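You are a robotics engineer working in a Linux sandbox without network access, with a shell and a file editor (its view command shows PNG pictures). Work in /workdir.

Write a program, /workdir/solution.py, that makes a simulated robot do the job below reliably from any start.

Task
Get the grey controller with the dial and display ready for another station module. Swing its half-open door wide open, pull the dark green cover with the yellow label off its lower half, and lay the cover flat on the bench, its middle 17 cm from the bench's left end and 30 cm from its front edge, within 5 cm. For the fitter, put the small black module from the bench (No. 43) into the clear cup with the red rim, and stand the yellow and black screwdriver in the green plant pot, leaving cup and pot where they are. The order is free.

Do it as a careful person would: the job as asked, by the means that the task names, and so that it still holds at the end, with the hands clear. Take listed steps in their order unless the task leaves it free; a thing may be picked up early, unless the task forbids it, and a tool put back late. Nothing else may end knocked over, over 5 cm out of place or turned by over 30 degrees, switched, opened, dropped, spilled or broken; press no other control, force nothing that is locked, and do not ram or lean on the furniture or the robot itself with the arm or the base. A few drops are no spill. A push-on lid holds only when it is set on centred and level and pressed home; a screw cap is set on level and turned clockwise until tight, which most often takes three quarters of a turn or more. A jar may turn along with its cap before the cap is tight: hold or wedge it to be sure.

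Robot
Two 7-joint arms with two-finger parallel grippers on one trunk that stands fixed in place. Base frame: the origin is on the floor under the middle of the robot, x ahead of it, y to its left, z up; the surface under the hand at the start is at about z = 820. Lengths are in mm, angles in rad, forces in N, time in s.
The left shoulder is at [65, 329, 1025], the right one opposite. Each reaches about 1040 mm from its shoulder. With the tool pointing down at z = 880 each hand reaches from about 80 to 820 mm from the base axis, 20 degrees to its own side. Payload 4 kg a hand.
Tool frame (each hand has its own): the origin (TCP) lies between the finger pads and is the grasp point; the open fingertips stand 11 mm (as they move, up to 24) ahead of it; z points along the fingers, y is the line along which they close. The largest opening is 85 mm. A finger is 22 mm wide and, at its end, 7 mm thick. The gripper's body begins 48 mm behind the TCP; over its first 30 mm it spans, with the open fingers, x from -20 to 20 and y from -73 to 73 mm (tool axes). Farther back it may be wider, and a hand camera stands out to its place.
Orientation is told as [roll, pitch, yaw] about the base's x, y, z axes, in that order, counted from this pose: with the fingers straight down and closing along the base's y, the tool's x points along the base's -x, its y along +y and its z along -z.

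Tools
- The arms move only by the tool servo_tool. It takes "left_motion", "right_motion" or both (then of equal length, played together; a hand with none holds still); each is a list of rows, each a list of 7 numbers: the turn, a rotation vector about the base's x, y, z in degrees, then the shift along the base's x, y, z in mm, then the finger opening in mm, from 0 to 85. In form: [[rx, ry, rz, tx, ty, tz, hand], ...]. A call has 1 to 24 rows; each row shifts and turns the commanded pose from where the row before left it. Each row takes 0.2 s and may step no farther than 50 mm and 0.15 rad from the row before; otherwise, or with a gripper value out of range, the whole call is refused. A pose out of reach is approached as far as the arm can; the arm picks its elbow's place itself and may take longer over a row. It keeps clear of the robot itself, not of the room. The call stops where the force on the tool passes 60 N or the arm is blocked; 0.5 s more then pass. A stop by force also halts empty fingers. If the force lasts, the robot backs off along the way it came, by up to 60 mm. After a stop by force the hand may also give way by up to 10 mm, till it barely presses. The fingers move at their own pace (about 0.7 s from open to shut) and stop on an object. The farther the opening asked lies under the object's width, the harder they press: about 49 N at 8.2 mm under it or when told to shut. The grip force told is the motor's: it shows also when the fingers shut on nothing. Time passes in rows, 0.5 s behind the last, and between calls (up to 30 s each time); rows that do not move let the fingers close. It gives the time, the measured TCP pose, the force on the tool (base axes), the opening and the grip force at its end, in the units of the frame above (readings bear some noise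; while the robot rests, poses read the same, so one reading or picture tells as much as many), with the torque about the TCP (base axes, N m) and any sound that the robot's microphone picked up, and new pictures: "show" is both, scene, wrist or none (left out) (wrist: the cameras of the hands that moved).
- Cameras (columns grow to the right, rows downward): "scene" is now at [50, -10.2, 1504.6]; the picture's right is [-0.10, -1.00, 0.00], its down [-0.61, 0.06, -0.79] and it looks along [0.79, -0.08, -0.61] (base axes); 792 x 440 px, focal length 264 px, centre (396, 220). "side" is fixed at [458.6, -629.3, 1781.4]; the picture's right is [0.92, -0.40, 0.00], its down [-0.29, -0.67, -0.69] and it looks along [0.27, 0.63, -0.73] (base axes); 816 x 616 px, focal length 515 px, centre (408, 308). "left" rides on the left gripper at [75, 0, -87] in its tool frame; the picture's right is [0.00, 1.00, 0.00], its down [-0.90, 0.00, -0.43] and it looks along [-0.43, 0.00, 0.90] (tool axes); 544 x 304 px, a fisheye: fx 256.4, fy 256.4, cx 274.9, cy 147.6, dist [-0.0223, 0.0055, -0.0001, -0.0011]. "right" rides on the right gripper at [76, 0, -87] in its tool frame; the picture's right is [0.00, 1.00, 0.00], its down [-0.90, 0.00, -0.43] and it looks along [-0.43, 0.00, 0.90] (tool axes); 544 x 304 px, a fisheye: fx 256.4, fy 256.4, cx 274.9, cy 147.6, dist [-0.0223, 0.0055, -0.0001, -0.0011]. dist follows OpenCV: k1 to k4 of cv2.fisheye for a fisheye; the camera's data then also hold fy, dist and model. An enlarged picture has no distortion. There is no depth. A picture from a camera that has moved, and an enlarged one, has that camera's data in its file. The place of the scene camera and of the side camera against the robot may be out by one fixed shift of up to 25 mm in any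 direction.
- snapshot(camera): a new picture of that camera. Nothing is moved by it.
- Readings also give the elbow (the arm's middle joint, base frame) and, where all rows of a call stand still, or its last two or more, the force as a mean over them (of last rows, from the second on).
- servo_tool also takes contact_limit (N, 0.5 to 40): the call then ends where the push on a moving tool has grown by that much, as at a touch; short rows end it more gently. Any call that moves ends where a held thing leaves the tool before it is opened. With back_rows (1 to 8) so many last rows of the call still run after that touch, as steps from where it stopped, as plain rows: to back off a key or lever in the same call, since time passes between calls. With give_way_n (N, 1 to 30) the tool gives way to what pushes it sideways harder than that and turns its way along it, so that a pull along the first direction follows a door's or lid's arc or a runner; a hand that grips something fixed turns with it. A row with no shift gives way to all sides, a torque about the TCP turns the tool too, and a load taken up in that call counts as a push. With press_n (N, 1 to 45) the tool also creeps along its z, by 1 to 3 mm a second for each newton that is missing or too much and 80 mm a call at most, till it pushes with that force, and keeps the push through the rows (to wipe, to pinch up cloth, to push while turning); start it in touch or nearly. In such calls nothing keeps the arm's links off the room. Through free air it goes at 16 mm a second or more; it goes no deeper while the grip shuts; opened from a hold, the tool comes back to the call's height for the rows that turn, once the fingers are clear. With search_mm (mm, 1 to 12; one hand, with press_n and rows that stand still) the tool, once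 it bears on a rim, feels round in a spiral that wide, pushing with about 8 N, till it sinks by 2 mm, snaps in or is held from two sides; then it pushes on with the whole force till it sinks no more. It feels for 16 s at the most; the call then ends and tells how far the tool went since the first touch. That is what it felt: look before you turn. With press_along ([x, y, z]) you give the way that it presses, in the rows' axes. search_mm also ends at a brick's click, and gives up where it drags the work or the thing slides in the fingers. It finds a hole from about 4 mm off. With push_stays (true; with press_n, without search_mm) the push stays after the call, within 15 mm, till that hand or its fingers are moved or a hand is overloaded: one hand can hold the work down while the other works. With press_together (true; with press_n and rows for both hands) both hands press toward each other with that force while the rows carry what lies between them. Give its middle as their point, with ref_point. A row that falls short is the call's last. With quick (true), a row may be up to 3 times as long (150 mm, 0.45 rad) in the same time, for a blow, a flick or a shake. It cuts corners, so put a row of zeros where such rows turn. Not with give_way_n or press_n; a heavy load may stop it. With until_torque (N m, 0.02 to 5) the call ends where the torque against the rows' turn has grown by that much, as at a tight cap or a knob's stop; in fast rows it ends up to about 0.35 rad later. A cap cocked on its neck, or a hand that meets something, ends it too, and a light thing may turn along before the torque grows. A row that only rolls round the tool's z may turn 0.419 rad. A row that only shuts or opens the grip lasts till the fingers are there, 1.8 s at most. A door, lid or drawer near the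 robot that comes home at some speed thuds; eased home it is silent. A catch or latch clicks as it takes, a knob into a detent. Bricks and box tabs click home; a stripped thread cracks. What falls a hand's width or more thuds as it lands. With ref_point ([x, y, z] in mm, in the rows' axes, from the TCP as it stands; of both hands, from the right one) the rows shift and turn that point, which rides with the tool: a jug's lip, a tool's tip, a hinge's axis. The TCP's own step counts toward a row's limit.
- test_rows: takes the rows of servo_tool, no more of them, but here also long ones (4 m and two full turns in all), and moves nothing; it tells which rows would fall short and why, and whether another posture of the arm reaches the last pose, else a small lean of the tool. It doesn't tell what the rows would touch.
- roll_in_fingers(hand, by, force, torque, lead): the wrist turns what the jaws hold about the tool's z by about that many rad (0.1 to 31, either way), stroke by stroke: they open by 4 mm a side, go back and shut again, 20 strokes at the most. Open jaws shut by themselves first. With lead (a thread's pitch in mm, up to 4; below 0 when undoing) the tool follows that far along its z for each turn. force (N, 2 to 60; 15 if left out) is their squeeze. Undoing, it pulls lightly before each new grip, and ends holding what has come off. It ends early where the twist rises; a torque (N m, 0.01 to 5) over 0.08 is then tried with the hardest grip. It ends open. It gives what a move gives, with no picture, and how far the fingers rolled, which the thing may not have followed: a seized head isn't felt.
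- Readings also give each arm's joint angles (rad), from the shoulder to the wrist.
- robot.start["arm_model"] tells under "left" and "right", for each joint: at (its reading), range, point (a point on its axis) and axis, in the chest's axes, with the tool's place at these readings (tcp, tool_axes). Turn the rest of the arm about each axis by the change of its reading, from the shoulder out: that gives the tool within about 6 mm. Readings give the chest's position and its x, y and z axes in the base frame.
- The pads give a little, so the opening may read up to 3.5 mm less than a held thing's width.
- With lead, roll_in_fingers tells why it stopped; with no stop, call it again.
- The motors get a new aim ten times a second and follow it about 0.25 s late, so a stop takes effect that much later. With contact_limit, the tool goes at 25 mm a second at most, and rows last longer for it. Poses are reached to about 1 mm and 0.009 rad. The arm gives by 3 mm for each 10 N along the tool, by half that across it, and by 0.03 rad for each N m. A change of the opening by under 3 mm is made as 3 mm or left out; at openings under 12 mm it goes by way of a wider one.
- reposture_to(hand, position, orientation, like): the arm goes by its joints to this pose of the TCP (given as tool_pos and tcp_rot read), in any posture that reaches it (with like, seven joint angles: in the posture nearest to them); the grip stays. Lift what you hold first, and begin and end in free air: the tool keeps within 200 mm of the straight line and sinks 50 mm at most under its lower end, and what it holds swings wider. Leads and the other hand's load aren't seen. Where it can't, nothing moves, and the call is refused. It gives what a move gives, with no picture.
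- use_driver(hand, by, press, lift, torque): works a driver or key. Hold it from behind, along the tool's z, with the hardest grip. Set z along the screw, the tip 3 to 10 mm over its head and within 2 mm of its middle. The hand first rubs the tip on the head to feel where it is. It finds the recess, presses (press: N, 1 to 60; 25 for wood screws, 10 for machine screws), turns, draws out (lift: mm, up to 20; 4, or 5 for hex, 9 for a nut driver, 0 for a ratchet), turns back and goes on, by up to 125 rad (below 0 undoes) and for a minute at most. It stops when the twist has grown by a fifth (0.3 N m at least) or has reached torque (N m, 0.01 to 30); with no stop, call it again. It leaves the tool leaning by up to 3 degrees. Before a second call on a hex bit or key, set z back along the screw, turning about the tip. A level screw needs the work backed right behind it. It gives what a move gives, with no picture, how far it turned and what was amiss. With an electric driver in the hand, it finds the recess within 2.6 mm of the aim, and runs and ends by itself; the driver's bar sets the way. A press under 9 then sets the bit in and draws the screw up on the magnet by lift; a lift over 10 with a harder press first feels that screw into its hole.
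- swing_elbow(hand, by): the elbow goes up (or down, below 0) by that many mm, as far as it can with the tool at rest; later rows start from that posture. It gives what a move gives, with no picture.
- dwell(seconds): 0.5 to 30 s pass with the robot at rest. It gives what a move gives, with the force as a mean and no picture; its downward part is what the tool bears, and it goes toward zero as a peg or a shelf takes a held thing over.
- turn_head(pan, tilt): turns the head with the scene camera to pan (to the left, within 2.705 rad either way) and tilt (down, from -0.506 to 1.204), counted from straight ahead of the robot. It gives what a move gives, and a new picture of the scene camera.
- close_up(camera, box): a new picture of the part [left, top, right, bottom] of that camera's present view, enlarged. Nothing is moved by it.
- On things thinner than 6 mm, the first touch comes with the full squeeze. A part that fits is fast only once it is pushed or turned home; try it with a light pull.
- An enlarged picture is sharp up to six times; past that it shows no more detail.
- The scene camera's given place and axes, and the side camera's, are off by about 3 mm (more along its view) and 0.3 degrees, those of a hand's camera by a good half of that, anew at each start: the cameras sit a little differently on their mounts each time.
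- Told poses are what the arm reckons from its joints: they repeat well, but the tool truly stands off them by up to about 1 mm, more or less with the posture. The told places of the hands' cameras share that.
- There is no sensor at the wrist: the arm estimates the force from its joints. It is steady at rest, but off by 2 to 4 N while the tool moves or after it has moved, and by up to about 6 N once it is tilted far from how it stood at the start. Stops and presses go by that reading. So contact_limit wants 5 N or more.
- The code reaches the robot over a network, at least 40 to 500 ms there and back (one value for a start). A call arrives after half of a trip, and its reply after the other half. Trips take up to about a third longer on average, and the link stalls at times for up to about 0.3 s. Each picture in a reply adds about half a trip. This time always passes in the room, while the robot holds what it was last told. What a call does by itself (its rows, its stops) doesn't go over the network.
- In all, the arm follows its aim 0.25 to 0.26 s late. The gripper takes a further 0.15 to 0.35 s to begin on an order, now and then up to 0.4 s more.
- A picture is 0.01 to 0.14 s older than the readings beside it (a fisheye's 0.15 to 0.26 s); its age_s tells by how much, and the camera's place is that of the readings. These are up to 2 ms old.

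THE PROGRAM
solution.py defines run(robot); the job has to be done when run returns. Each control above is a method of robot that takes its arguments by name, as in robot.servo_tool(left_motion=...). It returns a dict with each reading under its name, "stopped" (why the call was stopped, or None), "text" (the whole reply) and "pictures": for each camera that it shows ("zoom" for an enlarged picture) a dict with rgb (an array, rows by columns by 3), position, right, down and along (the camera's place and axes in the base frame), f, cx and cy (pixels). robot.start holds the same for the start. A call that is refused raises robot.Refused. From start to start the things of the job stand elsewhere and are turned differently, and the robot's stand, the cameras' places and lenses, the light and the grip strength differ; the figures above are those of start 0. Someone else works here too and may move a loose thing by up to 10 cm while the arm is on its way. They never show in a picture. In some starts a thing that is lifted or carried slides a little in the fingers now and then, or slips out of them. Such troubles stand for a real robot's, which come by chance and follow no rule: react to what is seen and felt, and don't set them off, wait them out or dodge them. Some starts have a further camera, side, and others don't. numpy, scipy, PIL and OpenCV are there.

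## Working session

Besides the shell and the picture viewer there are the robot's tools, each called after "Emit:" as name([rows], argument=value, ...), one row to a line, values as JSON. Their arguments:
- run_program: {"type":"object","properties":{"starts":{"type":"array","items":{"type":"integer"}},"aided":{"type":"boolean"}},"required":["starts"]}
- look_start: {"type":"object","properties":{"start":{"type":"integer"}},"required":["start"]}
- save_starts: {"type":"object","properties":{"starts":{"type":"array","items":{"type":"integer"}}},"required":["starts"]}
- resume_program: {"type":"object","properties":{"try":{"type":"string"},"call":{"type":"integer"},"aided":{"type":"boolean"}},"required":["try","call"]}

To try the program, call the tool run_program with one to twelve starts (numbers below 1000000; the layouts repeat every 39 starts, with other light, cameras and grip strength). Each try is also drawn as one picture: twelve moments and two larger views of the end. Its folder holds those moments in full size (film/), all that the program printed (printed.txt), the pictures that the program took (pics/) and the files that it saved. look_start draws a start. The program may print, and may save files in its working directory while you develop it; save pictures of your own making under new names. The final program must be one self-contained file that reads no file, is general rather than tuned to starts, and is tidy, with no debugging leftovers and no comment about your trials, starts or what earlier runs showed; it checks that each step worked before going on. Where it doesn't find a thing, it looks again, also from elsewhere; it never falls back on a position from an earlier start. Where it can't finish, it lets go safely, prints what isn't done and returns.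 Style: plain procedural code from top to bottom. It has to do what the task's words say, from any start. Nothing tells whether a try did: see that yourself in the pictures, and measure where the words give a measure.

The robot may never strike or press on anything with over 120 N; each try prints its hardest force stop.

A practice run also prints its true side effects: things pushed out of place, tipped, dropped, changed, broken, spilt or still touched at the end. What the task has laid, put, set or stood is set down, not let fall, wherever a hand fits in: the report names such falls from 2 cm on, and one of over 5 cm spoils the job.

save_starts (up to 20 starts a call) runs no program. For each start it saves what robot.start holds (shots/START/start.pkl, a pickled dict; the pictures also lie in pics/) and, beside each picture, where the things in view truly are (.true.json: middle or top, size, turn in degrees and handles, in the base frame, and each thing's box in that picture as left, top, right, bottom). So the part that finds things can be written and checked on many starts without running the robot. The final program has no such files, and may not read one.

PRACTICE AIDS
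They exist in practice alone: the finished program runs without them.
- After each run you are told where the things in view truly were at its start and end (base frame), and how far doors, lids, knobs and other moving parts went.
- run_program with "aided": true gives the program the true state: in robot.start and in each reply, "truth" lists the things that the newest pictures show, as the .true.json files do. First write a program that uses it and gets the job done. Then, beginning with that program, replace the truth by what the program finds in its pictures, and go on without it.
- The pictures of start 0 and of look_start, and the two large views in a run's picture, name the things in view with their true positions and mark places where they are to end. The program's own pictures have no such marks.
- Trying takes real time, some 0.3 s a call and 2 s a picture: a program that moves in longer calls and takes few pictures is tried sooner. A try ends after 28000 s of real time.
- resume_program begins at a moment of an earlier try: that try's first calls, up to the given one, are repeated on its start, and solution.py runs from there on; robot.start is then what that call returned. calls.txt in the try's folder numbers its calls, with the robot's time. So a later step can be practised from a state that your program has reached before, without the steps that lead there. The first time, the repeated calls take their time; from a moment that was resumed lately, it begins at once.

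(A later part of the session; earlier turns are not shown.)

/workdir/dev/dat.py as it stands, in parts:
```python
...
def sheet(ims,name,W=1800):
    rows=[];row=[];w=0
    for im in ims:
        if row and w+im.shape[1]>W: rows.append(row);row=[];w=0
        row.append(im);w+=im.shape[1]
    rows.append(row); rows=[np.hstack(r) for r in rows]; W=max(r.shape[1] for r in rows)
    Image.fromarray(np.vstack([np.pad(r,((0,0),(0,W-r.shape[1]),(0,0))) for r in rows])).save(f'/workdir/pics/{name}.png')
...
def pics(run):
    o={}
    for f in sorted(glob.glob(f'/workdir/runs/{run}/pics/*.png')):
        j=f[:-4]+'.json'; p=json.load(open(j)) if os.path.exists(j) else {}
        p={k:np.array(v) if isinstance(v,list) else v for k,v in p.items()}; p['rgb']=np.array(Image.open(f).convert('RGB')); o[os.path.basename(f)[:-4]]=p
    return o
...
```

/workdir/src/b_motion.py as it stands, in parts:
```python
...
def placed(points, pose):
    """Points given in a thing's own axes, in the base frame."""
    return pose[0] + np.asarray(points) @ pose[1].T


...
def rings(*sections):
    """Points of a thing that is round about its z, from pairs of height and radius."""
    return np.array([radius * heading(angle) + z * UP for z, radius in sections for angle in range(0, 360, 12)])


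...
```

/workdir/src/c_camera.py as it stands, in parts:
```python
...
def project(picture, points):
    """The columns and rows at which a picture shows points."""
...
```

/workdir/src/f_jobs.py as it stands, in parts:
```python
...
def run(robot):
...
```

View /workdir/pics/v1.png

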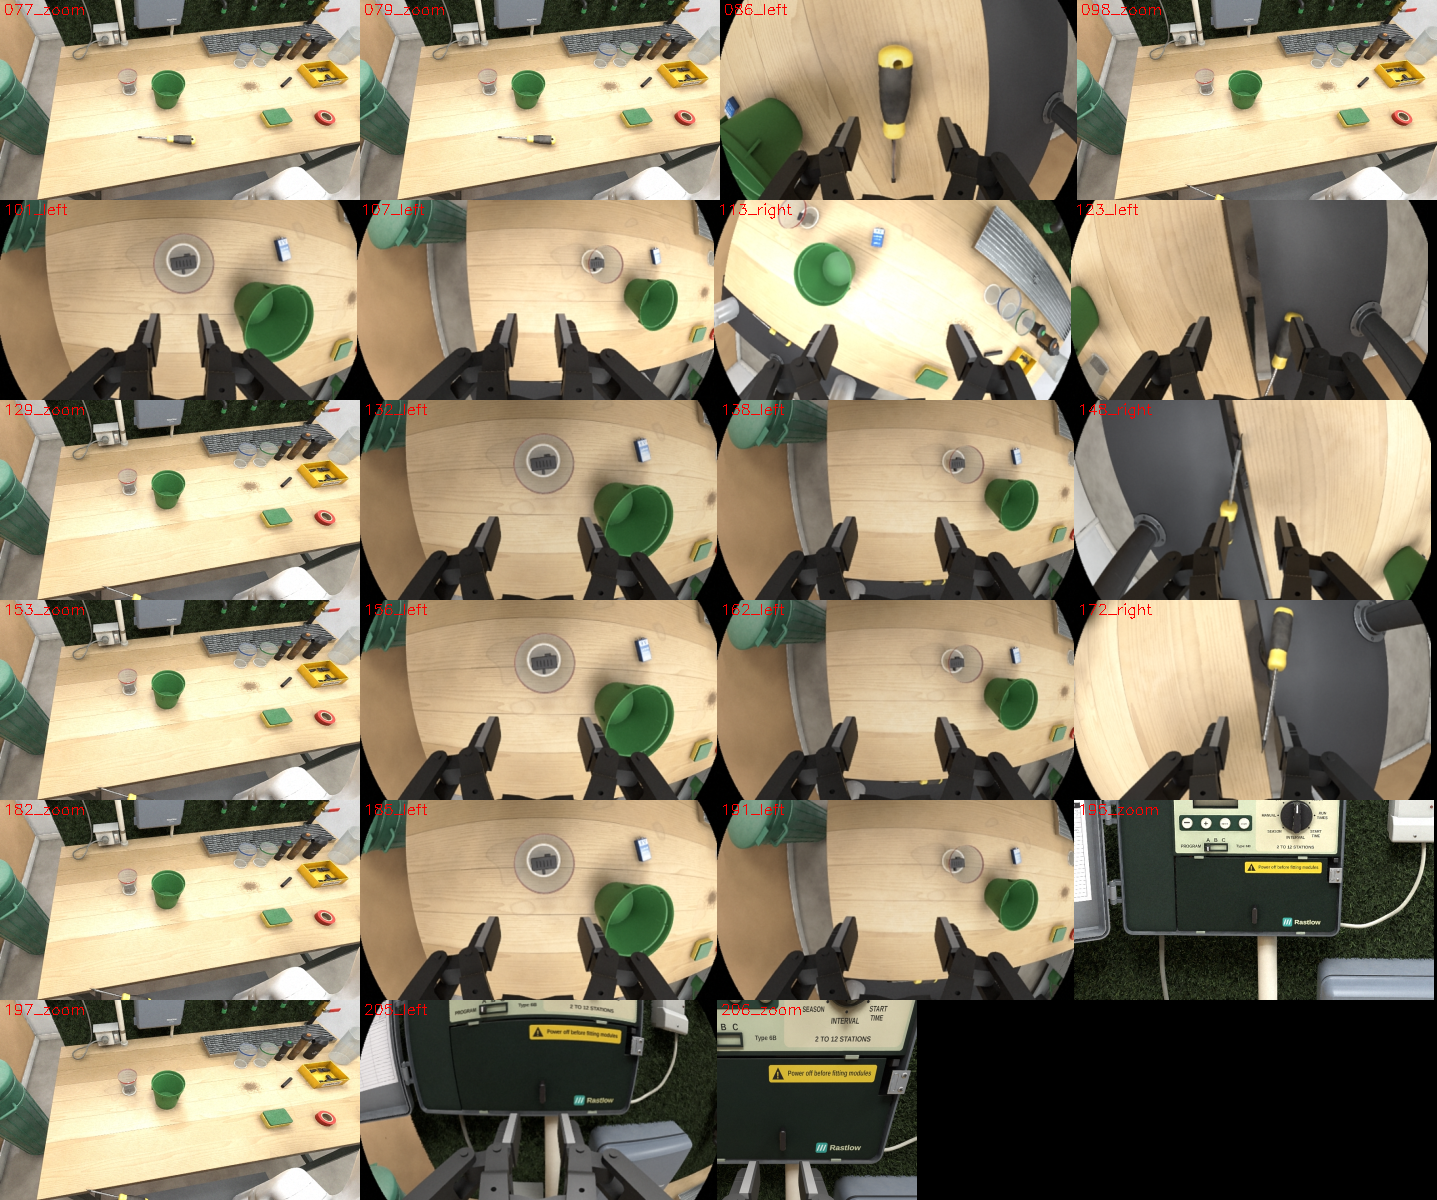

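```bash
cd /workdir; cat >> dev/dat.py <<'E'
def some(run,a,b,kinds=('left','right'),h=170,name='v1',W=1550):
    ims=[]
    for k,p in pics(run).items():
        if a<=int(k[:3])<=b and k[4:] in kinds:
            im=cv2.resize(p['rgb'],(p['rgb'].shape[1]*h//p['rgb'].shape[0],h),interpolation=cv2.INTER_AREA); cv2.putText(im,run[-3:]+' '+k,(3,14),0,.5,(255,0,0),1); ims.append(im)
    if name: sheet(ims,name,W)
    return ims
E
cd dev && OMP_NUM_THREADS=1 python3 -c "
from dat import *
sheet(some('020_start207',40,999,name=None)+some('020_start209',40,999,name=None)+some('020_start213',40,999,name=None),'v1',1550)
sheet(some('020_start230',40,999,name=None),'v2',1550)"
```

```text
(no output)
```

View /workdir/pics/v1.png

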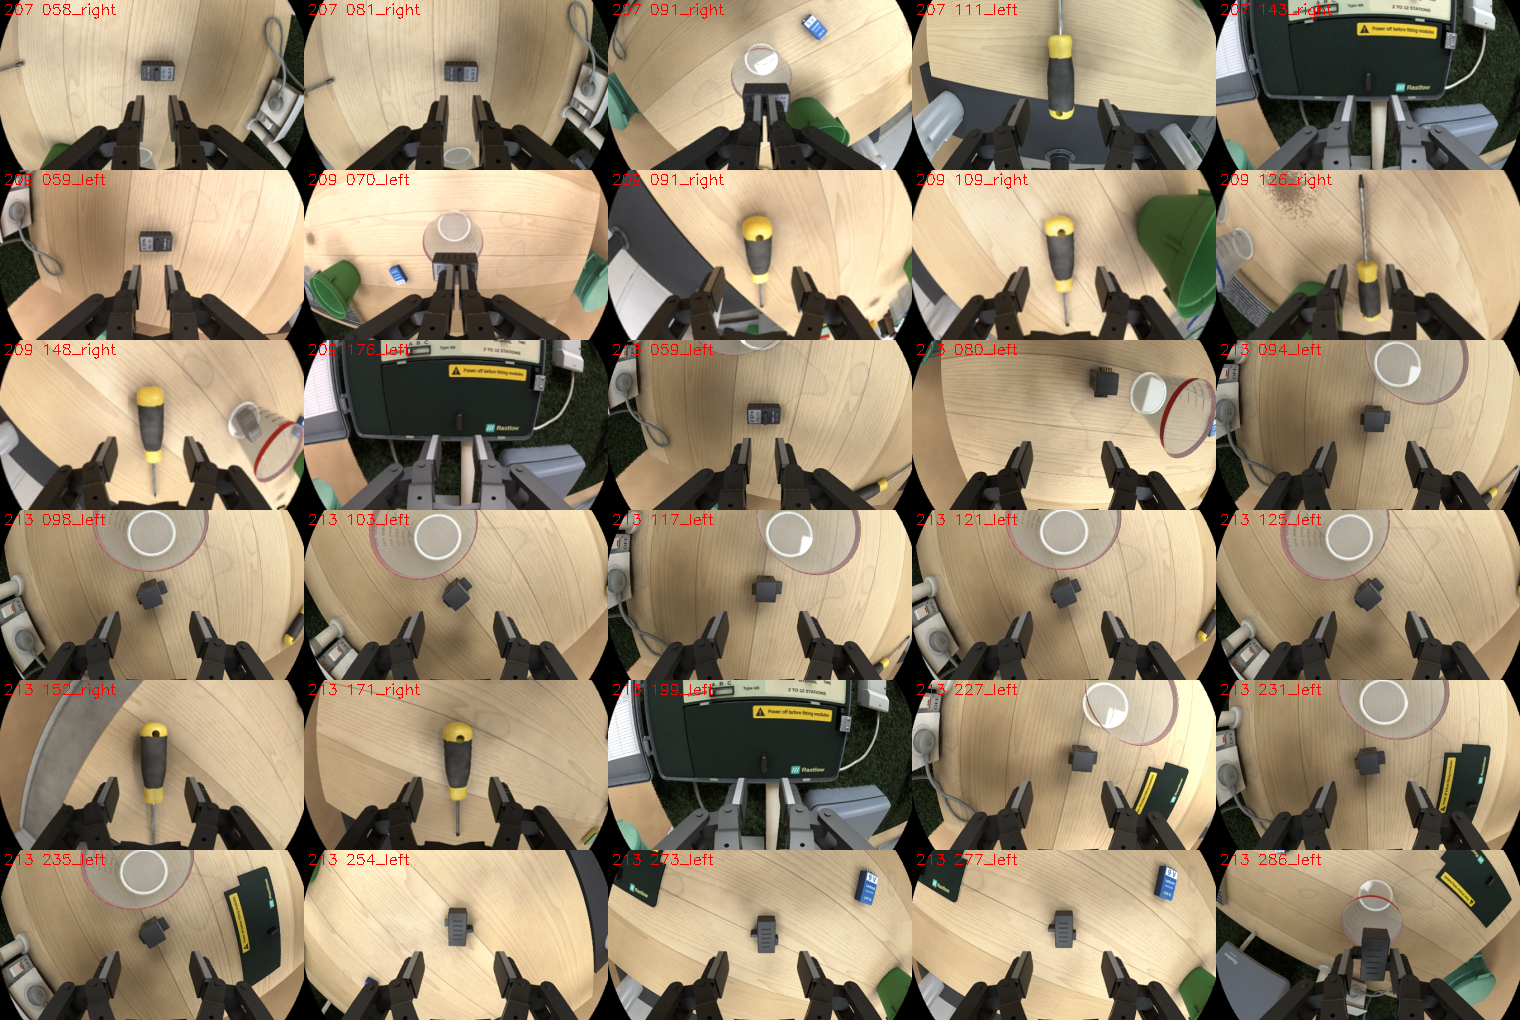

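View /workdir/pics/v2.png

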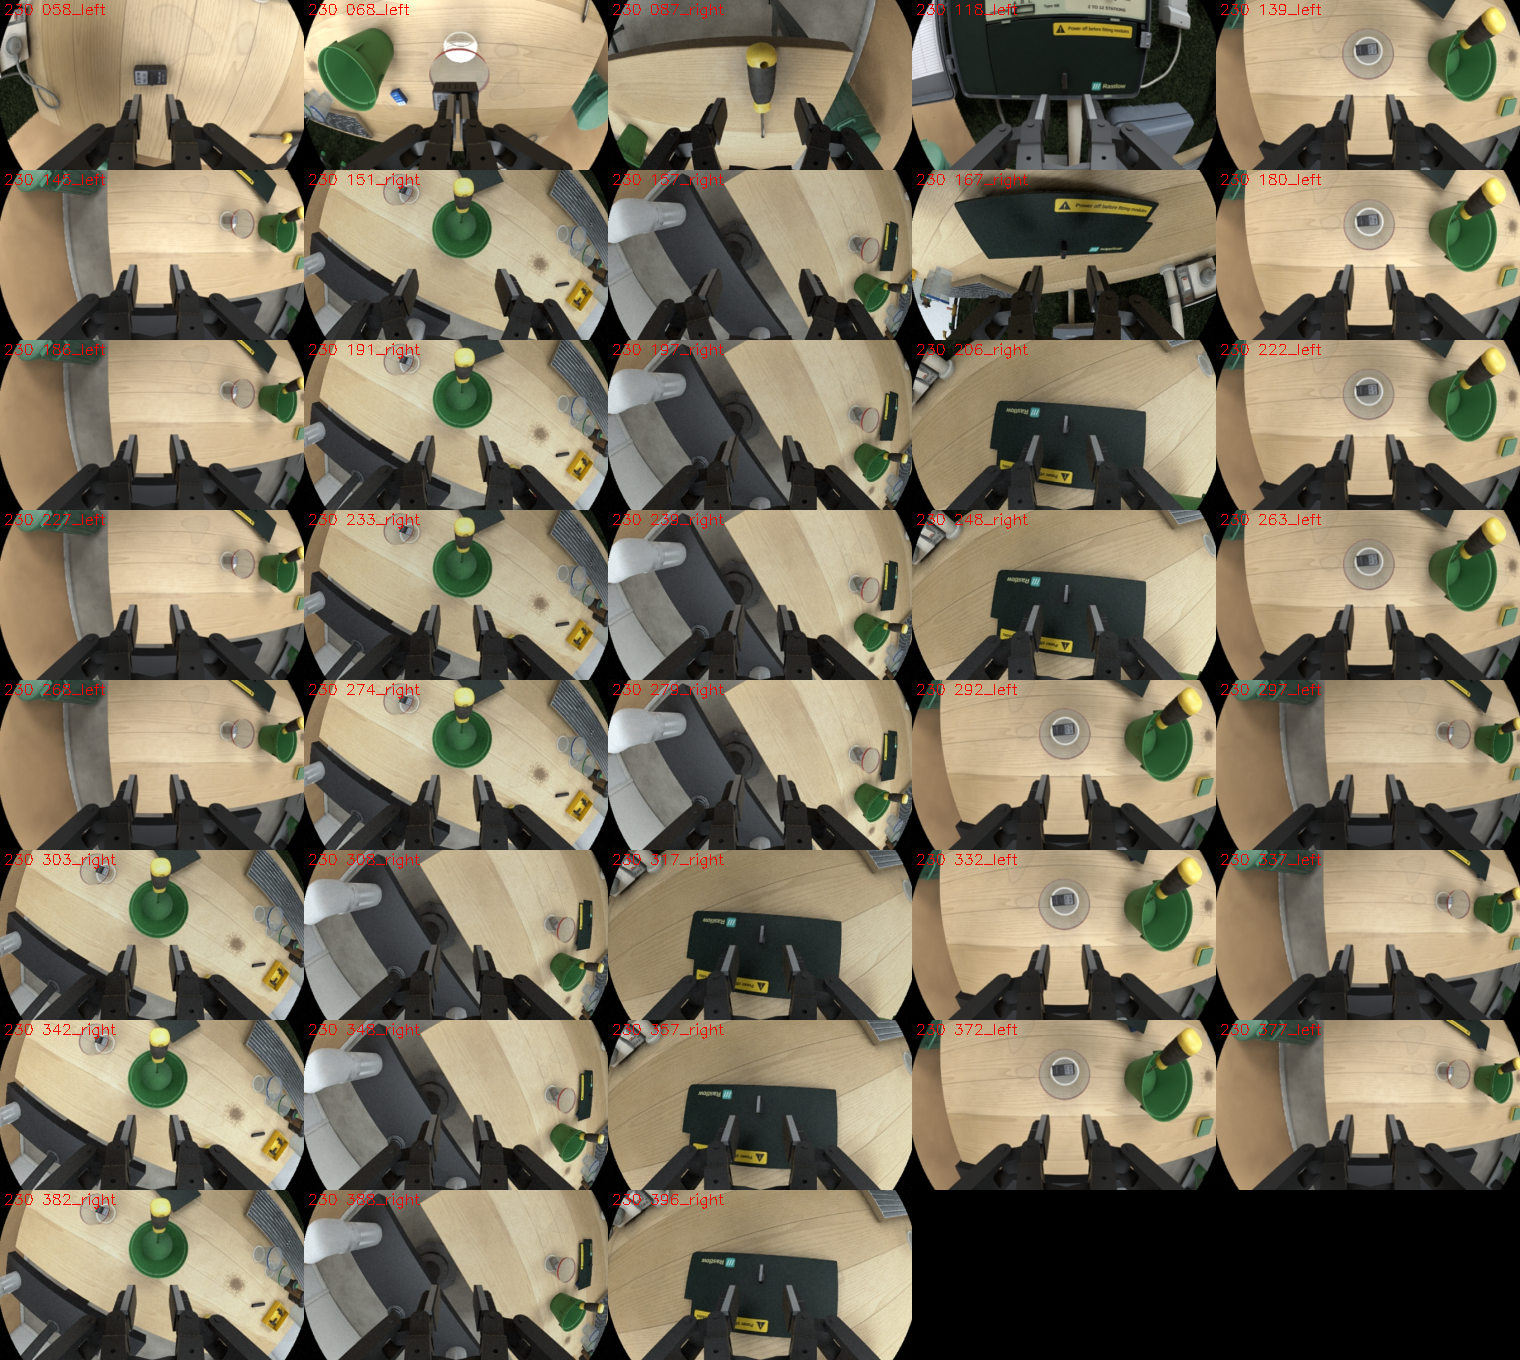

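```bash
cd /workdir
cat build.sh; ls dev src; cat dev/drop2.py
```

```text
#!/bin/bash
cd /workdir
if [ "$1" = final ]; then cat src/*.py | grep -v '^ *note(' > solution.py; else cat src/*.py dev/log2.py $2 > solution.py; fi
python3 -m py_compile solution.py && wc -l solution.py
dev:
base.py
c199.py
cam.py
dat.py
drop.py
drop2.py
fake.py
final_v1.py
final_v2.py
kin.py
log.py
log2.py
pc.py
plan.py
plan2.py
plan3.py
r1.py
r2.py
r3.py
r4.py
smoke.py
t1.py
t10.py
t2.py
t3.py
t4.py
t5.py
t6.py
t7.py
t8.py
t9.py
tp.py
ts.py
ts2.py
v1.py
v2.py
v3.py

src:
a_head.py
b_motion.py
c_camera.py
d_find.py
e_survey.py
f_jobs.py
# ---- dev: deliberate drops of module and screwdriver, to practise the recovery
_move=move; _deliver=deliver
STEPS={k:v for k,v in STEPS.items() if 'cover' not in k}
_left={'module':3,'screwdriver':2}
def deliver(name,*a,**k):
    state['carry']=name
    try: return _deliver(name,*a,**k)
    finally: state['carry']=None
def move(hand,poses,pace=40.0,**o):
    n=state.get('carry')
    if n and _left.get(n):
        _left[n]-=1; rg=np.random.default_rng(int(state['robot'].start['pictures']['scene']['rgb'].sum())+state['n']); P=[tool_pose(hand),*poses]
        L=np.cumsum([0]+[max(np.linalg.norm(a[0]-b[0]),1.5*apart(a,(a[0],b[1])))+1e-3 for a,b in zip(P,P[1:])]); s=np.interp(rg.uniform(0,L[-1]),L,range(len(L))); i=int(s); a,b=P[i],P[i+1]
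        tw=Rotation.from_matrix(b[1]@a[1].T).as_rotvec()
        _move(hand,[*poses[:i],(a[0]+(s-i)*(b[0]-a[0]),Rotation.from_rotvec((s-i)*tw).as_matrix()@a[1])],pace); print('DROP',n,s); grip(hand,reading(hand,'width')+12); grip(hand,0); return False
    return _move(hand,poses,pace,**o)
```

```bash
cd /workdir && for r in 019_start195:44,58 020_start207:44,58 020_start209:66,125 020_start213:44,60 020_start230:90,175; do echo; echo $r; sed -n ${r#*:}p runs/${r%:*}/calls.txt | awk '{printf "%s:%s:%s ",$1,$2,substr($4,1,4)}'; done
```

```text
019_start195:44,58
44:107.0:serv 45:109.4:serv 46:111.0:serv 47:112.4:serv 48:113.8:serv 49:115.2:serv 50:117.9:serv 51:122.0:repo 52:125.0:repo 53:126.1:turn 54:126.2:clos 55:127.5:clos 56:134.4:repo 57:136.6:repo 58:137.6:serv 
020_start207:44,58
44:119.0:serv 45:121.6:serv 46:123.4:serv 47:124.9:serv 48:126.5:serv 49:128.1:serv 50:130.4:serv 51:134.8:repo 52:137.7:repo 53:139.0:turn 54:139.4:clos 55:141.0:clos 56:149.0:repo 57:150.7:repo 58:152.4:repo 
020_start209:66,125
66:178.3:repo 67:180.0:repo 68:181.9:serv 69:183.4:serv 70:183.8:snap 71:186.0:serv 72:188.7:serv 73:190.7:serv 74:192.2:serv 75:196.2:serv 76:198.1:serv 77:201.8:repo 78:204.1:repo 79:205.6:turn 80:206.3:clos 81:212.9:repo 82:214.5:repo 83:216.5:serv 84:218.0:serv 85:218.4:snap 86:220.6:serv 87:223.4:serv 88:225.4:serv 89:226.9:serv 90:229.4:serv 91:231.1:serv 92:234.8:repo 93:237.2:repo 94:238.6:turn 95:239.3:clos 96:249.0:repo 97:252.1:repo 98:253.9:serv 99:255.4:serv 100:255.9:snap 101:258.1:serv 102:260.9:serv 103:262.8:serv 104:264.3:serv 105:270.1:serv 106:273.9:serv 107:275.6:serv 108:277.3:serv 109:280.6:serv 110:287.6:repo 111:292.0:repo 112:293.4:turn 113:294.1:clos 114:301.9:repo 115:304.0:repo 116:305.7:repo 117:307.5:serv 118:309.0:serv 119:309.5:snap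 120:311.7:serv 121:314.4:serv 122:316.4:serv 123:317.9:serv 124:323.8:serv 125:325.3:serv 
020_start213:44,60
44:106.6:serv 45:106.7:snap 46:106.8:clos 47:108.0:serv 48:110.3:serv 49:111.9:serv 50:113.1:serv 51:114.7:serv 52:116.2:serv 53:119.5:repo 54:121.9:repo 55:123.0:turn 56:123.1:clos 57:124.1:clos 58:129.9:repo 59:131.8:repo 60:133.2:serv 
020_start230:90,175
90:206.0:repo 91:207.9:repo 92:211.4:repo 93:212.8:serv 94:214.0:serv 95:214.1:snap 96:214.2:clos 97:215.5:serv 98:218.1:serv 99:218.9:serv 100:220.4:serv 101:222.0:serv 102:223.2:serv 103:224.6:serv 104:226.3:serv 105:230.4:repo 106:234.6:repo 107:235.9:repo 108:237.4:turn 109:237.6:clos 110:239.2:turn 111:239.3:clos 112:244.5:repo 113:247.9:repo 114:248.0:snap 115:252.1:repo 116:255.8:repo 117:259.1:repo 118:261.4:repo 119:261.5:snap 120:265.4:repo 121:267.2:repo 122:271.9:repo 123:274.7:repo 124:274.8:snap 125:279.8:repo 126:282.4:repo 127:286.2:repo 128:289.3:repo 129:289.4:snap 130:293.3:repo 131:296.6:repo 132:311.1:repo 133:313.6:repo 134:316.9:repo 135:318.3:serv 136:319.5:serv 137:319.6:snap 138:319.7:clos 139:321.3:serv 140:324.6:repo 141:328.0:repo 142:330.1:repo 143:331.6:turn 144:331.8:clos 145:333.4:turn 146:333.5:clos 147:338.6:repo 148:342.2:repo 149:342.3:snap 150:346.2:repo 151:349.9:repo 152:353.6:repo 153:355.5:repo 154:355.6:snap 155:359.4:repo 156:361.5:repo 157:366.2:repo 158:369.1:repo 159:369.2:snap 160:374.2:repo 161:376.8:repo 162:380.8:repo 163:384.0:repo 164:384.1:snap 165:388.5:repo 166:392.1:repo 167:407.7:repo 168:409.4:repo 169:410.7:repo 170:411.9:serv 171:413.2:serv 172:413.3:snap 173:413.4:clos 174:415.2:serv 175:417.5:serv 
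```

```bash
cd /workdir && cat > dev/show.py <<'E'
def run(robot):
    s = robot.start
    print({k: s[k] for k in s if any(w in k for w in ("tool_pos", "tcp_rot", "width", "force", "stopped", "time", "heard"))})
E
cp dev/show.py solution.py; sed -n '172,182p;206,218p;266,280p;300,314p;335,352p' runs/020_start230/calls.txt | awk '{printf "%s:%s:%s ",$1,$2,substr($4,1,4)}'
```

```text
172:413.3:snap 173:413.4:clos 174:415.2:serv 175:417.5:serv 176:418.9:serv 177:421.0:serv 178:423.6:repo 179:427.4:repo 180:430.0:repo 181:431.5:turn 182:431.7:clos 206:514.9:repo 207:516.3:repo 208:517.7:serv 209:519.0:serv 210:519.1:snap 211:519.2:clos 212:520.3:serv 213:522.5:serv 214:523.9:serv 215:526.6:serv 216:528.9:repo 217:533.1:repo 218:535.1:repo 266:653.3:repo 267:655.7:repo 268:655.8:snap 269:659.8:repo 270:663.2:repo 271:693.2:repo 272:695.0:repo 273:696.6:repo 274:698.0:serv 275:699.2:serv 276:699.3:snap 277:699.4:clos 278:700.7:serv 279:703.0:serv 280:704.5:serv 300:754.7:repo 301:754.8:snap 302:759.6:repo 303:762.3:repo 304:765.9:repo 305:769.5:repo 306:769.5:snap 307:773.6:repo 308:777.1:repo 309:797.6:repo 310:798.9:repo 311:801.7:repo 312:803.1:serv 313:804.3:serv 314:804.4:snap 335:849.1:repo 336:851.0:repo 337:855.7:repo 338:858.4:repo 339:858.5:snap 340:863.4:repo 341:866.2:repo 342:870.2:repo 343:873.2:repo 344:873.3:snap 345:878.1:repo 346:881.4:repo 347:902.6:repo 348:903.9:repo 349:907.1:repo 350:908.5:serv 351:910.4:serv 352:910.5:snap 
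```

Emit:
resume_program(try="019_start195", call=46)

```text
start 195: the program ran to its end; ended at 111 s after 0 calls; force stops 0; side effects: module is still touched; picture: runs/021_start195/film.png
truly, at the start (base frame, mm): controller door middle [825.0, 49.0, 1277.0], turned to 80.0 degrees (shut 0.0, open 165.0); terminal cover middle [974.0, -130.0, 1224.0], turned -90.0 degrees; bench top top [665.0, -580.0, 820.0], turned -90.0 degrees; station module middle [713.0, -25.0, 837.0], turned -82.0 degrees; catch cup middle [663.0, -176.0, 868.0], turned -84.0 degrees; flat screwdriver middle [437.0, -43.0, 835.0], turned 135.0 degrees; plastic plant pot middle [546.0, -331.0, 880.0], turned -71.0 degrees
truly, at the end (base frame, mm): controller door middle [942.0, 208.0, 1277.0], turned to 161.4 degrees (shut 0.0, open 165.0); terminal cover middle [974.0, -130.0, 1224.0], turned -90.0 degrees; station module middle [714.0, -25.0, 838.0], turned -82.0 degrees; catch cup middle [663.0, -176.0, 868.0], turned -84.0 degrees; flat screwdriver middle [437.0, -43.0, 835.0], turned 135.0 degrees; plastic plant pot middle [546.0, -331.0, 880.0], turned -71.0 degrees; controller plug middle [994.0, -56.0, 876.0], turned -90.0 degrees; power cord middle [997.0, 35.0, 917.0]; power switch middle [1004.0, -114.0, 876.0], turned to -11.0 degrees (shut -11.0, open 11.0); block battery middle [716.0, -349.0, 828.0], turned -70.0 degrees; drip timer door middle [979.0, -336.0, 1007.0], turned to 0.0 degrees (shut 0.0, open 115.0)
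truly, parts that move: controller door turns from 0 (shut) to 165 (open) degrees: 80 at the start, 80 to 161.4 on the way, 161.4 at the end; station one bleed lever turns from 0 (shut) to 90 (open) degrees: 0 at the start, 0 to 0 on the way, 0 at the end; drip timer door turns from 0 (shut) to 115 (open) degrees: 0 at the start, 0 to 0 on the way, 0 at the end; controller dial turns from 0 (shut) to 315 (open) degrees: 0 at the start, 0 to 0 on the way, 0 at the end; receiver antenna turns from 0 (shut) to 90 (open) degrees: 0 at the start, 0 to 0 on the way, 0 at the end; controller start button slides from 0 (shut) to 2 (open) mm: -0 at the start, -0 to -0 on the way, -0 at the end; next button slides from 0 (shut) to 2 (open) mm: -0 at the start, -0 to -0 on the way, -0 at the end; door latch turns from 90 (shut) to 0 (open) degrees: 0 at the start, 0 to 0 on the way, 0 at the end
{'stopped': None, 'time_s': 111.1, 'left_tool_pos': [213.3, 787.1, 1142.7], 'left_tcp_rot': [0.0, 0.143, -1.892], 'left_ft_force': [-1.4, -1.0, 1.0], 'left_mean force': [-1.53, -0.97, 1.03], 'left_width': 0.0, 'left_finger_force': 29.6, 'right_tool_pos': [706.6, -25.8, 871.8], 'right_tcp_rot': [0.172, 0.004, -1.426], 'right_ft_force': [-0.4, 0.7, -0.1], 'right_mean force': [-0.4, 0.75, -0.07], 'right_width': 4.3, 'right_finger_force': 36.1}
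```

Emit:
resume_program(try="019_start195", call=47)

```text
start 195: the program ran to its end; ended at 112 s after 0 calls; force stops 0; side effects: module is still touched; picture: runs/022_start195/film.png
truly, at the start (base frame, mm): controller door middle [825.0, 49.0, 1277.0], turned to 80.0 degrees (shut 0.0, open 165.0); terminal cover middle [974.0, -130.0, 1224.0], turned -90.0 degrees; bench top top [665.0, -580.0, 820.0], turned -90.0 degrees; station module middle [713.0, -25.0, 837.0], turned -82.0 degrees; catch cup middle [663.0, -176.0, 868.0], turned -84.0 degrees; flat screwdriver middle [437.0, -43.0, 835.0], turned 135.0 degrees; plastic plant pot middle [546.0, -331.0, 880.0], turned -71.0 degrees
truly, at the end (base frame, mm): controller door middle [942.0, 208.0, 1277.0], turned to 161.4 degrees (shut 0.0, open 165.0); terminal cover middle [974.0, -130.0, 1224.0], turned -90.0 degrees; bench top top [665.0, -580.0, 820.0], turned -90.0 degrees; station module middle [713.0, -24.0, 872.0], turned -82.0 degrees; catch cup middle [663.0, -176.0, 868.0], turned -84.0 degrees; flat screwdriver middle [437.0, -43.0, 835.0], turned 135.0 degrees; plastic plant pot middle [546.0, -331.0, 880.0], turned -71.0 degrees; controller plug middle [994.0, -56.0, 876.0], turned -90.0 degrees; power cord middle [997.0, 35.0, 917.0]; power switch middle [1004.0, -114.0, 876.0], turned to -11.0 degrees (shut -11.0, open 11.0); block battery middle [716.0, -349.0, 828.0], turned -70.0 degrees; drip timer door middle [979.0, -336.0, 1007.0], turned to 0.0 degrees (shut 0.0, open 115.0)
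truly, parts that move: controller door turns from 0 (shut) to 165 (open) degrees: 80 at the start, 80 to 161.4 on the way, 161.4 at the end; power switch turns from -11 (shut) to 11 (open) degrees: -11 at the start, -11 to -11 on the way, -11 at the end; drip timer door turns from 0 (shut) to 115 (open) degrees: 0 at the start, 0 to 0 on the way, 0 at the end
{'stopped': None, 'time_s': 112.3, 'left_tool_pos': [213.3, 787.2, 1142.7], 'left_tcp_rot': [0.0, 0.143, -1.892], 'left_ft_force': [-1.6, -1.0, 1.0], 'left_width': 0.0, 'left_finger_force': 29.7, 'right_tool_pos': [705.5, -25.2, 906.4], 'right_tcp_rot': [0.171, 0.003, -1.426], 'right_ft_force': [0.5, 1.1, -0.7], 'right_width': 4.3, 'right_finger_force': 35.2}
```

Emit:
resume_program(try="020_start230", call=175)

```text
start 230: the program ran to its end; ended at 421 s after 0 calls; force stops 0; side effects: terminal cover was dropped, not set down; terminal cover was let fall 35 cm into its place; picture: runs/023_start230/film.png
truly, at the start (base frame, mm): controller door middle [825.0, 149.0, 1277.0], turned to 80.0 degrees (shut 0.0, open 165.0); terminal cover middle [974.0, -30.0, 1224.0], turned -90.0 degrees; bench top top [665.0, -480.0, 820.0], turned -90.0 degrees; station module middle [713.0, 75.0, 837.0], turned -82.0 degrees; catch cup middle [584.0, -94.0, 868.0], turned -79.0 degrees; flat screwdriver middle [389.0, 165.0, 835.0], turned 2.0 degrees; plastic plant pot middle [578.0, -276.0, 880.0], turned 49.0 degrees; sponge middle [430.0, -600.0, 836.0]; door latch middle [703.0, 134.0, 1258.0], turned to 0.0 degrees (shut 90.0, open 0.0)
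truly, at the end (base frame, mm): controller door middle [939.0, 307.0, 1277.0], turned to 160.0 degrees (shut 0.0, open 165.0); terminal cover middle [920.0, -4.0, 829.0], turned -74.0 degrees; bench top top [665.0, -480.0, 820.0], turned -90.0 degrees; station module middle [589.0, -88.0, 841.0], turned -165.0 degrees; catch cup middle [590.0, -92.0, 868.0], turned -80.0 degrees; flat screwdriver middle [612.0, -257.0, 926.0], turned -148.0 degrees; plastic plant pot middle [577.0, -276.0, 880.0], turned 49.0 degrees; block battery middle [716.0, -249.0, 828.0], turned -70.0 degrees; drip timer door middle [979.0, -236.0, 1007.0], turned to -0.0 degrees (shut 0.0, open 115.0); power switch middle [1004.0, -14.0, 876.0], turned to -11.0 degrees (shut -11.0, open 11.0); controller plug middle [994.0, 44.0, 876.0], turned -90.0 degrees; catch cup middle [755.0, -610.0, 868.0], turned -90.0 degrees; power cord middle [997.0, 135.0, 917.0]; station one bleed lever middle [956.0, -508.0, 1106.0], turned to 0.0 degrees (shut 0.0, open 90.0)
truly, parts that move: controller door turns from 0 (shut) to 165 (open) degrees: 80 at the start, 80 to 160 on the way, 160 at the end; door latch turns from 90 (shut) to 0 (open) degrees: 0 at the start, 0 to 0 on the way, 0 at the end; drip timer door turns from 0 (shut) to 115 (open) degrees: 0 at the start, 0 to 0 on the way, -0 at the end; controller dial turns from 0 (shut) to 315 (open) degrees: 0 at the start, 0 to 0 on the way, 0 at the end; station one bleed lever turns from 0 (shut) to 90 (open) degrees: 0 at the start, 0 to 0 on the way, 0 at the end; controller start button slides from 0 (shut) to 2 (open) mm: -0 at the start, -0 to -0 on the way, -0 at the end; receiver antenna turns from 0 (shut) to 90 (open) degrees: 0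 at the start, 0 to 0 on the way, 0 at the end; next button slides from 0 (shut) to 2 (open) mm: -0 at the start, -0 to -0 on the way, -0 at the end
{'stopped': "stopped in row 10 (right hand): the force on the tool changed by as much as was asked; the commanded pose now lies on the row's line, as far along as the tool got", 'time_s': 420.6, 'left_tool_pos': [213.5, 786.5, 1142.6], 'left_tcp_rot': [0.0, 0.141, -1.893], 'left_ft_force': [-0.7, 0.0, 0.9], 'left_width': 29.9, 'left_finger_force': 0.1, 'right_tool_pos': [792.1, -215.1, 844.5], 'right_tcp_rot': [-0.002, 0.611, 2.648], 'right_ft_force': [0.1, 0.5, 1.9], 'right_width': 40.3, 'right_finger_force': 0.1, 'stopped in row 10 (right hand)': "the force on the tool changed by as much as was asked; the commanded pose now lies on the row's line, as far along as the tool got"}
```

```bash
cd /workdir && cp dev/final_v2.py solution.py && grep -n "MODULE_RIDGE" src/*.py dev/*.py | grep -v final_ ; grep -n -A22 "^def put_module_in_cup" src/f_jobs.py; grep -n -A24 "^def lay_cover" src/f_jobs.py; grep -n "note(" src/d_find.py; ls runs/020_start213/pics/*.png | xargs -n1 basename | sed 's/.png//' | tr '\n' ' '; cat ed.py; cat ev.py | head -30
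```

```text
src/d_find.py:14:MODULE_RIDGE = np.array([-2.2, 0, 9.5])
src/f_jobs.py:226:        ways.append((0, placed(MODULE_RIDGE + [0, 0, 1.5], pose), ridge, across, 22))
dev/v1.py:6:    for k in('z station module','modz'): ims.append(overlay(d[k],find_module(d[k],np.array(d['T']['station module']['centre']))[0],[MODULE,MODULE_LABEL,block([-2.2,-8,0],[2.2,8,8.5])+MODULE_RIDGE],400))
248:def put_module_in_cup():
249-    start = approach("module", module_holds, into_cup, refind_module, ["cup"])
250-    if not start:
251-        return
252-    hand, grasp, _ = start
253-    if pick_up("module", hand, grasp, (2, 8) if state[hand] < 30 else (15, 50)):
254-        ending = deliver_to("cup", find_cup, "module", hand, grasp, into_cup, ["cup"])
255-        if ending and move(hand, ending[1:2], 15):
256-            width = reading(hand, "width")
257-            if ease_to(hand, backed(ending[2], 0.65 * width), 80, limit=6) < 15:  # spread fingers wedge sooner
258-                let_go(hand, max(12, width + 6), [])
259-            move(hand, ending[1::-1], 12)
260-        put_aside("module", hand, grasp)
261-
262-
263-# ---------------------------------------------------------------- the screwdriver
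264-
265-def screwdriver_is_in_pot():
266-    survey("screwdriver")
267-    return is_in("screwdriver", "pot", 65) and things["screwdriver"][1][2, 2] < -0.7
268-
269-
270-def screwdriver_holds(pose):
362:def lay_cover():
363-    start = approach("cover", cover_holds, onto_goal, refind_cover, ["board"])
364-    if not start:
365-        return
366-    hand, grasp, lift = start
367-    hold, outward = compose(things["cover"], grasp), things["cover"][1][:, 2]
368-    if move(hand, [backed(hold, 30)], 15) and ease_to(hand, backed(hold, -8), 40, limit=6) < 16:
369-        move(hand, [backed(tool_pose(hand), 1.5)], 5)
370-        hold = tool_pose(hand)
371-        if 2 < grip(hand, 0) < 9 and move(hand, [(hold[0] + 25 * outward, hold[1])], 5) and holding(hand):
372-            del room["cover"]
373-            things["cover"] = cover_goal()
374-            ending = move(hand, lift, 45) and deliver("cover", hand, grasp, onto_goal(grasp))
375-            if ending:
376-                ease_to(hand, raised(ending[1], -2), 50, limit=20)
377-                state["cover set down"] = holding(hand)
378-                let_go(hand, 30, ending[2:])
379-            put_aside("cover", hand, grasp)
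380-            return
381-    let_go(hand, 30, [backed(hold, 110)])
382-
383-
384-# ---------------------------------------------------------------- the job
385-
386-STEPS = {
43:    note("bench", strengths)
154:    note("cup", match[best])
166:        note("pot", means)
203:        note("driver", pose[0], means, np.array(ends))
233:    note("module", pose[0], [(round(f[1]), f[2]) for f in fits], round(nearby - inside, 2))
000_left 000_right 000_scene 000_side 010_scene 011_scene 012_zoom 013_zoom 021_right 022_zoom 030_scene 031_scene 032_zoom 049_scene 050_zoom 051_scene 052_zoom 053_zoom 059_left 060_zoom 072_scene 073_zoom 074_zoom 080_left 081_zoom 086_scene 087_zoom 088_zoom 094_left 095_zoom 098_left 099_zoom 103_left 104_zoom 109_scene 110_zoom 111_zoom 117_left 118_zoom 121_left 122_zoom 125_left 126_zoom 141_scene 142_zoom 143_zoom 144_scene 145_zoom 152_right 163_scene 164_zoom 171_right 179_scene 180_zoom 189_scene 190_zoom 191_scene 192_zoom 193_scene 194_zoom 199_left 200_zoom 216_scene 217_zoom 218_scene 219_zoom 220_scene 221_zoom 222_zoom 227_left 228_zoom 231_left 232_zoom 235_left 236_zoom 246_scene 247_zoom 248_zoom 254_left 255_zoom 266_scene 267_zoom 268_zoom 273_left 274_zoom 277_left 278_zoom 286_left 293_scene 294_zoom 295_scene 296_zoom 297_scene 298_zoom 299_scene 300_zoom def sub(p,*pairs):
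    p='/workdir/src/'+p.removesuffix('.py')+'.py'; s=open(p).read()
    for a,b in zip(pairs[::2],pairs[1::2]):
        assert s.count(a)==1,(s.count(a),a); s=s.replace(a,b)
    open(p,'w').write(s)
def fn(p,name,text):
    import re
    p='/workdir/src/'+p.removesuffix('.py')+'.py'; s=open(p).read(); a=s.index('\ndef '+name+'(')+1; m=re.search(r'\n\n\n(?=\S)',s[a:]); b=a+m.start()+1 if m else len(s)
    open(p,'w').write(s[:a]+text.strip('\n')+'\n'+s[b:] if text.strip() else s[:a]+s[b+2:])
import sys,re,glob
for d in sorted(sum([glob.glob(f'/workdir/runs/{a}') for a in sys.argv[1:]],[])):
    L=open(d+'/printed.txt').read().split('\n'); seq=[]; ev=[]; n=0; err={}
    for l in L:
        m=re.match(r'  \[(\d+)\]',l)
        if m: n=int(m[1])
        m=re.match(r'== (open_door|put_mod|stand_s|lay_c)\w*$',l)
        if m: seq.append({'o':'D','p':'M','s':'S','l':'C'}[m[1][0]]+str(n))
        if 'held thing' in l or 'thud' in l: ev.append(f"{n}:{'left' if 'held' in l else ''}{'thud' if 'thud' in l else ''}")
        elif 'stopped' in l and 'as much as' not in l: ev.append(f'{n}:'+l[l.index('stopped'):][:90])
        if '!!' in l: ev.append(f'{n}:refused')
        if re.search(r'choose \d+ None',l): ev.append(f'{n}:noplan')
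        m=re.search(r'dq (\S+)',l)
        if m and float(m[1])>.3: ev.append(f'{n}:dq{m[1]}')
        m=re.search(r' F\[(.*?)\]',l)
        if m and max(abs(float(x)) for x in m[1].split(','))>22: ev.append(f'{n}:F{m[1]}')
        m=re.search(r'SEEN (\w+).*ERR \[(.*)\]',l)
        if m: err[m[1][:3]]=max(err.get(m[1][:3],0),round(max(abs(float(x)) for x in m[2].split())))
    end=[l for l in L if l.startswith(('All done','Not done','Traceback')) or 'Error' in l]
    print(d.split('/')[-1],' '.join(seq),f'n={n}',end,' '.join(f'{k}{v}' for k,v in err.items()),'|',' '.join(ev))
```

```bash
cd /workdir/dev && cat > c205.py <<'E'
from dat import *
P=pics('020_start205'); ims=[]
for k in ('091_left','113_left'):
    p=P[k]; R=np.column_stack([p['right'],p['down'],p['along']]); C=np.array([[0,1,0],[-.902,0,-.431],[-.431,0,.902]]).T
    T=R@C.T; tool=(p['position']-T@[75,0,-87],T); print(tool[0],T[:,2]*100)
    im=cv2.resize(p['rgb'],None,fx=2.5,fy=2.5,interpolation=cv2.INTER_CUBIC)
    if k[0]=='1':
        for z,c in ((10,(0,255,0)),(-10,(0,100,255))):
            for q in project(p,placed(rings((z,40)),tool)): cv2.circle(im,tuple(int(v) for v in (q+.5)*2.5),2,c,-1)
    ims.append(im[100:700,330:1050])
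sheet(ims,'v1')
E
OMP_NUM_THREADS=1 python3 c205.py
```

```text
[645.6  -8.5 997.5] [ 24.   -0.2 -97. ]
[ 543.3  150.4 1145.1] [ 17.5   0.1 -98.4]
```

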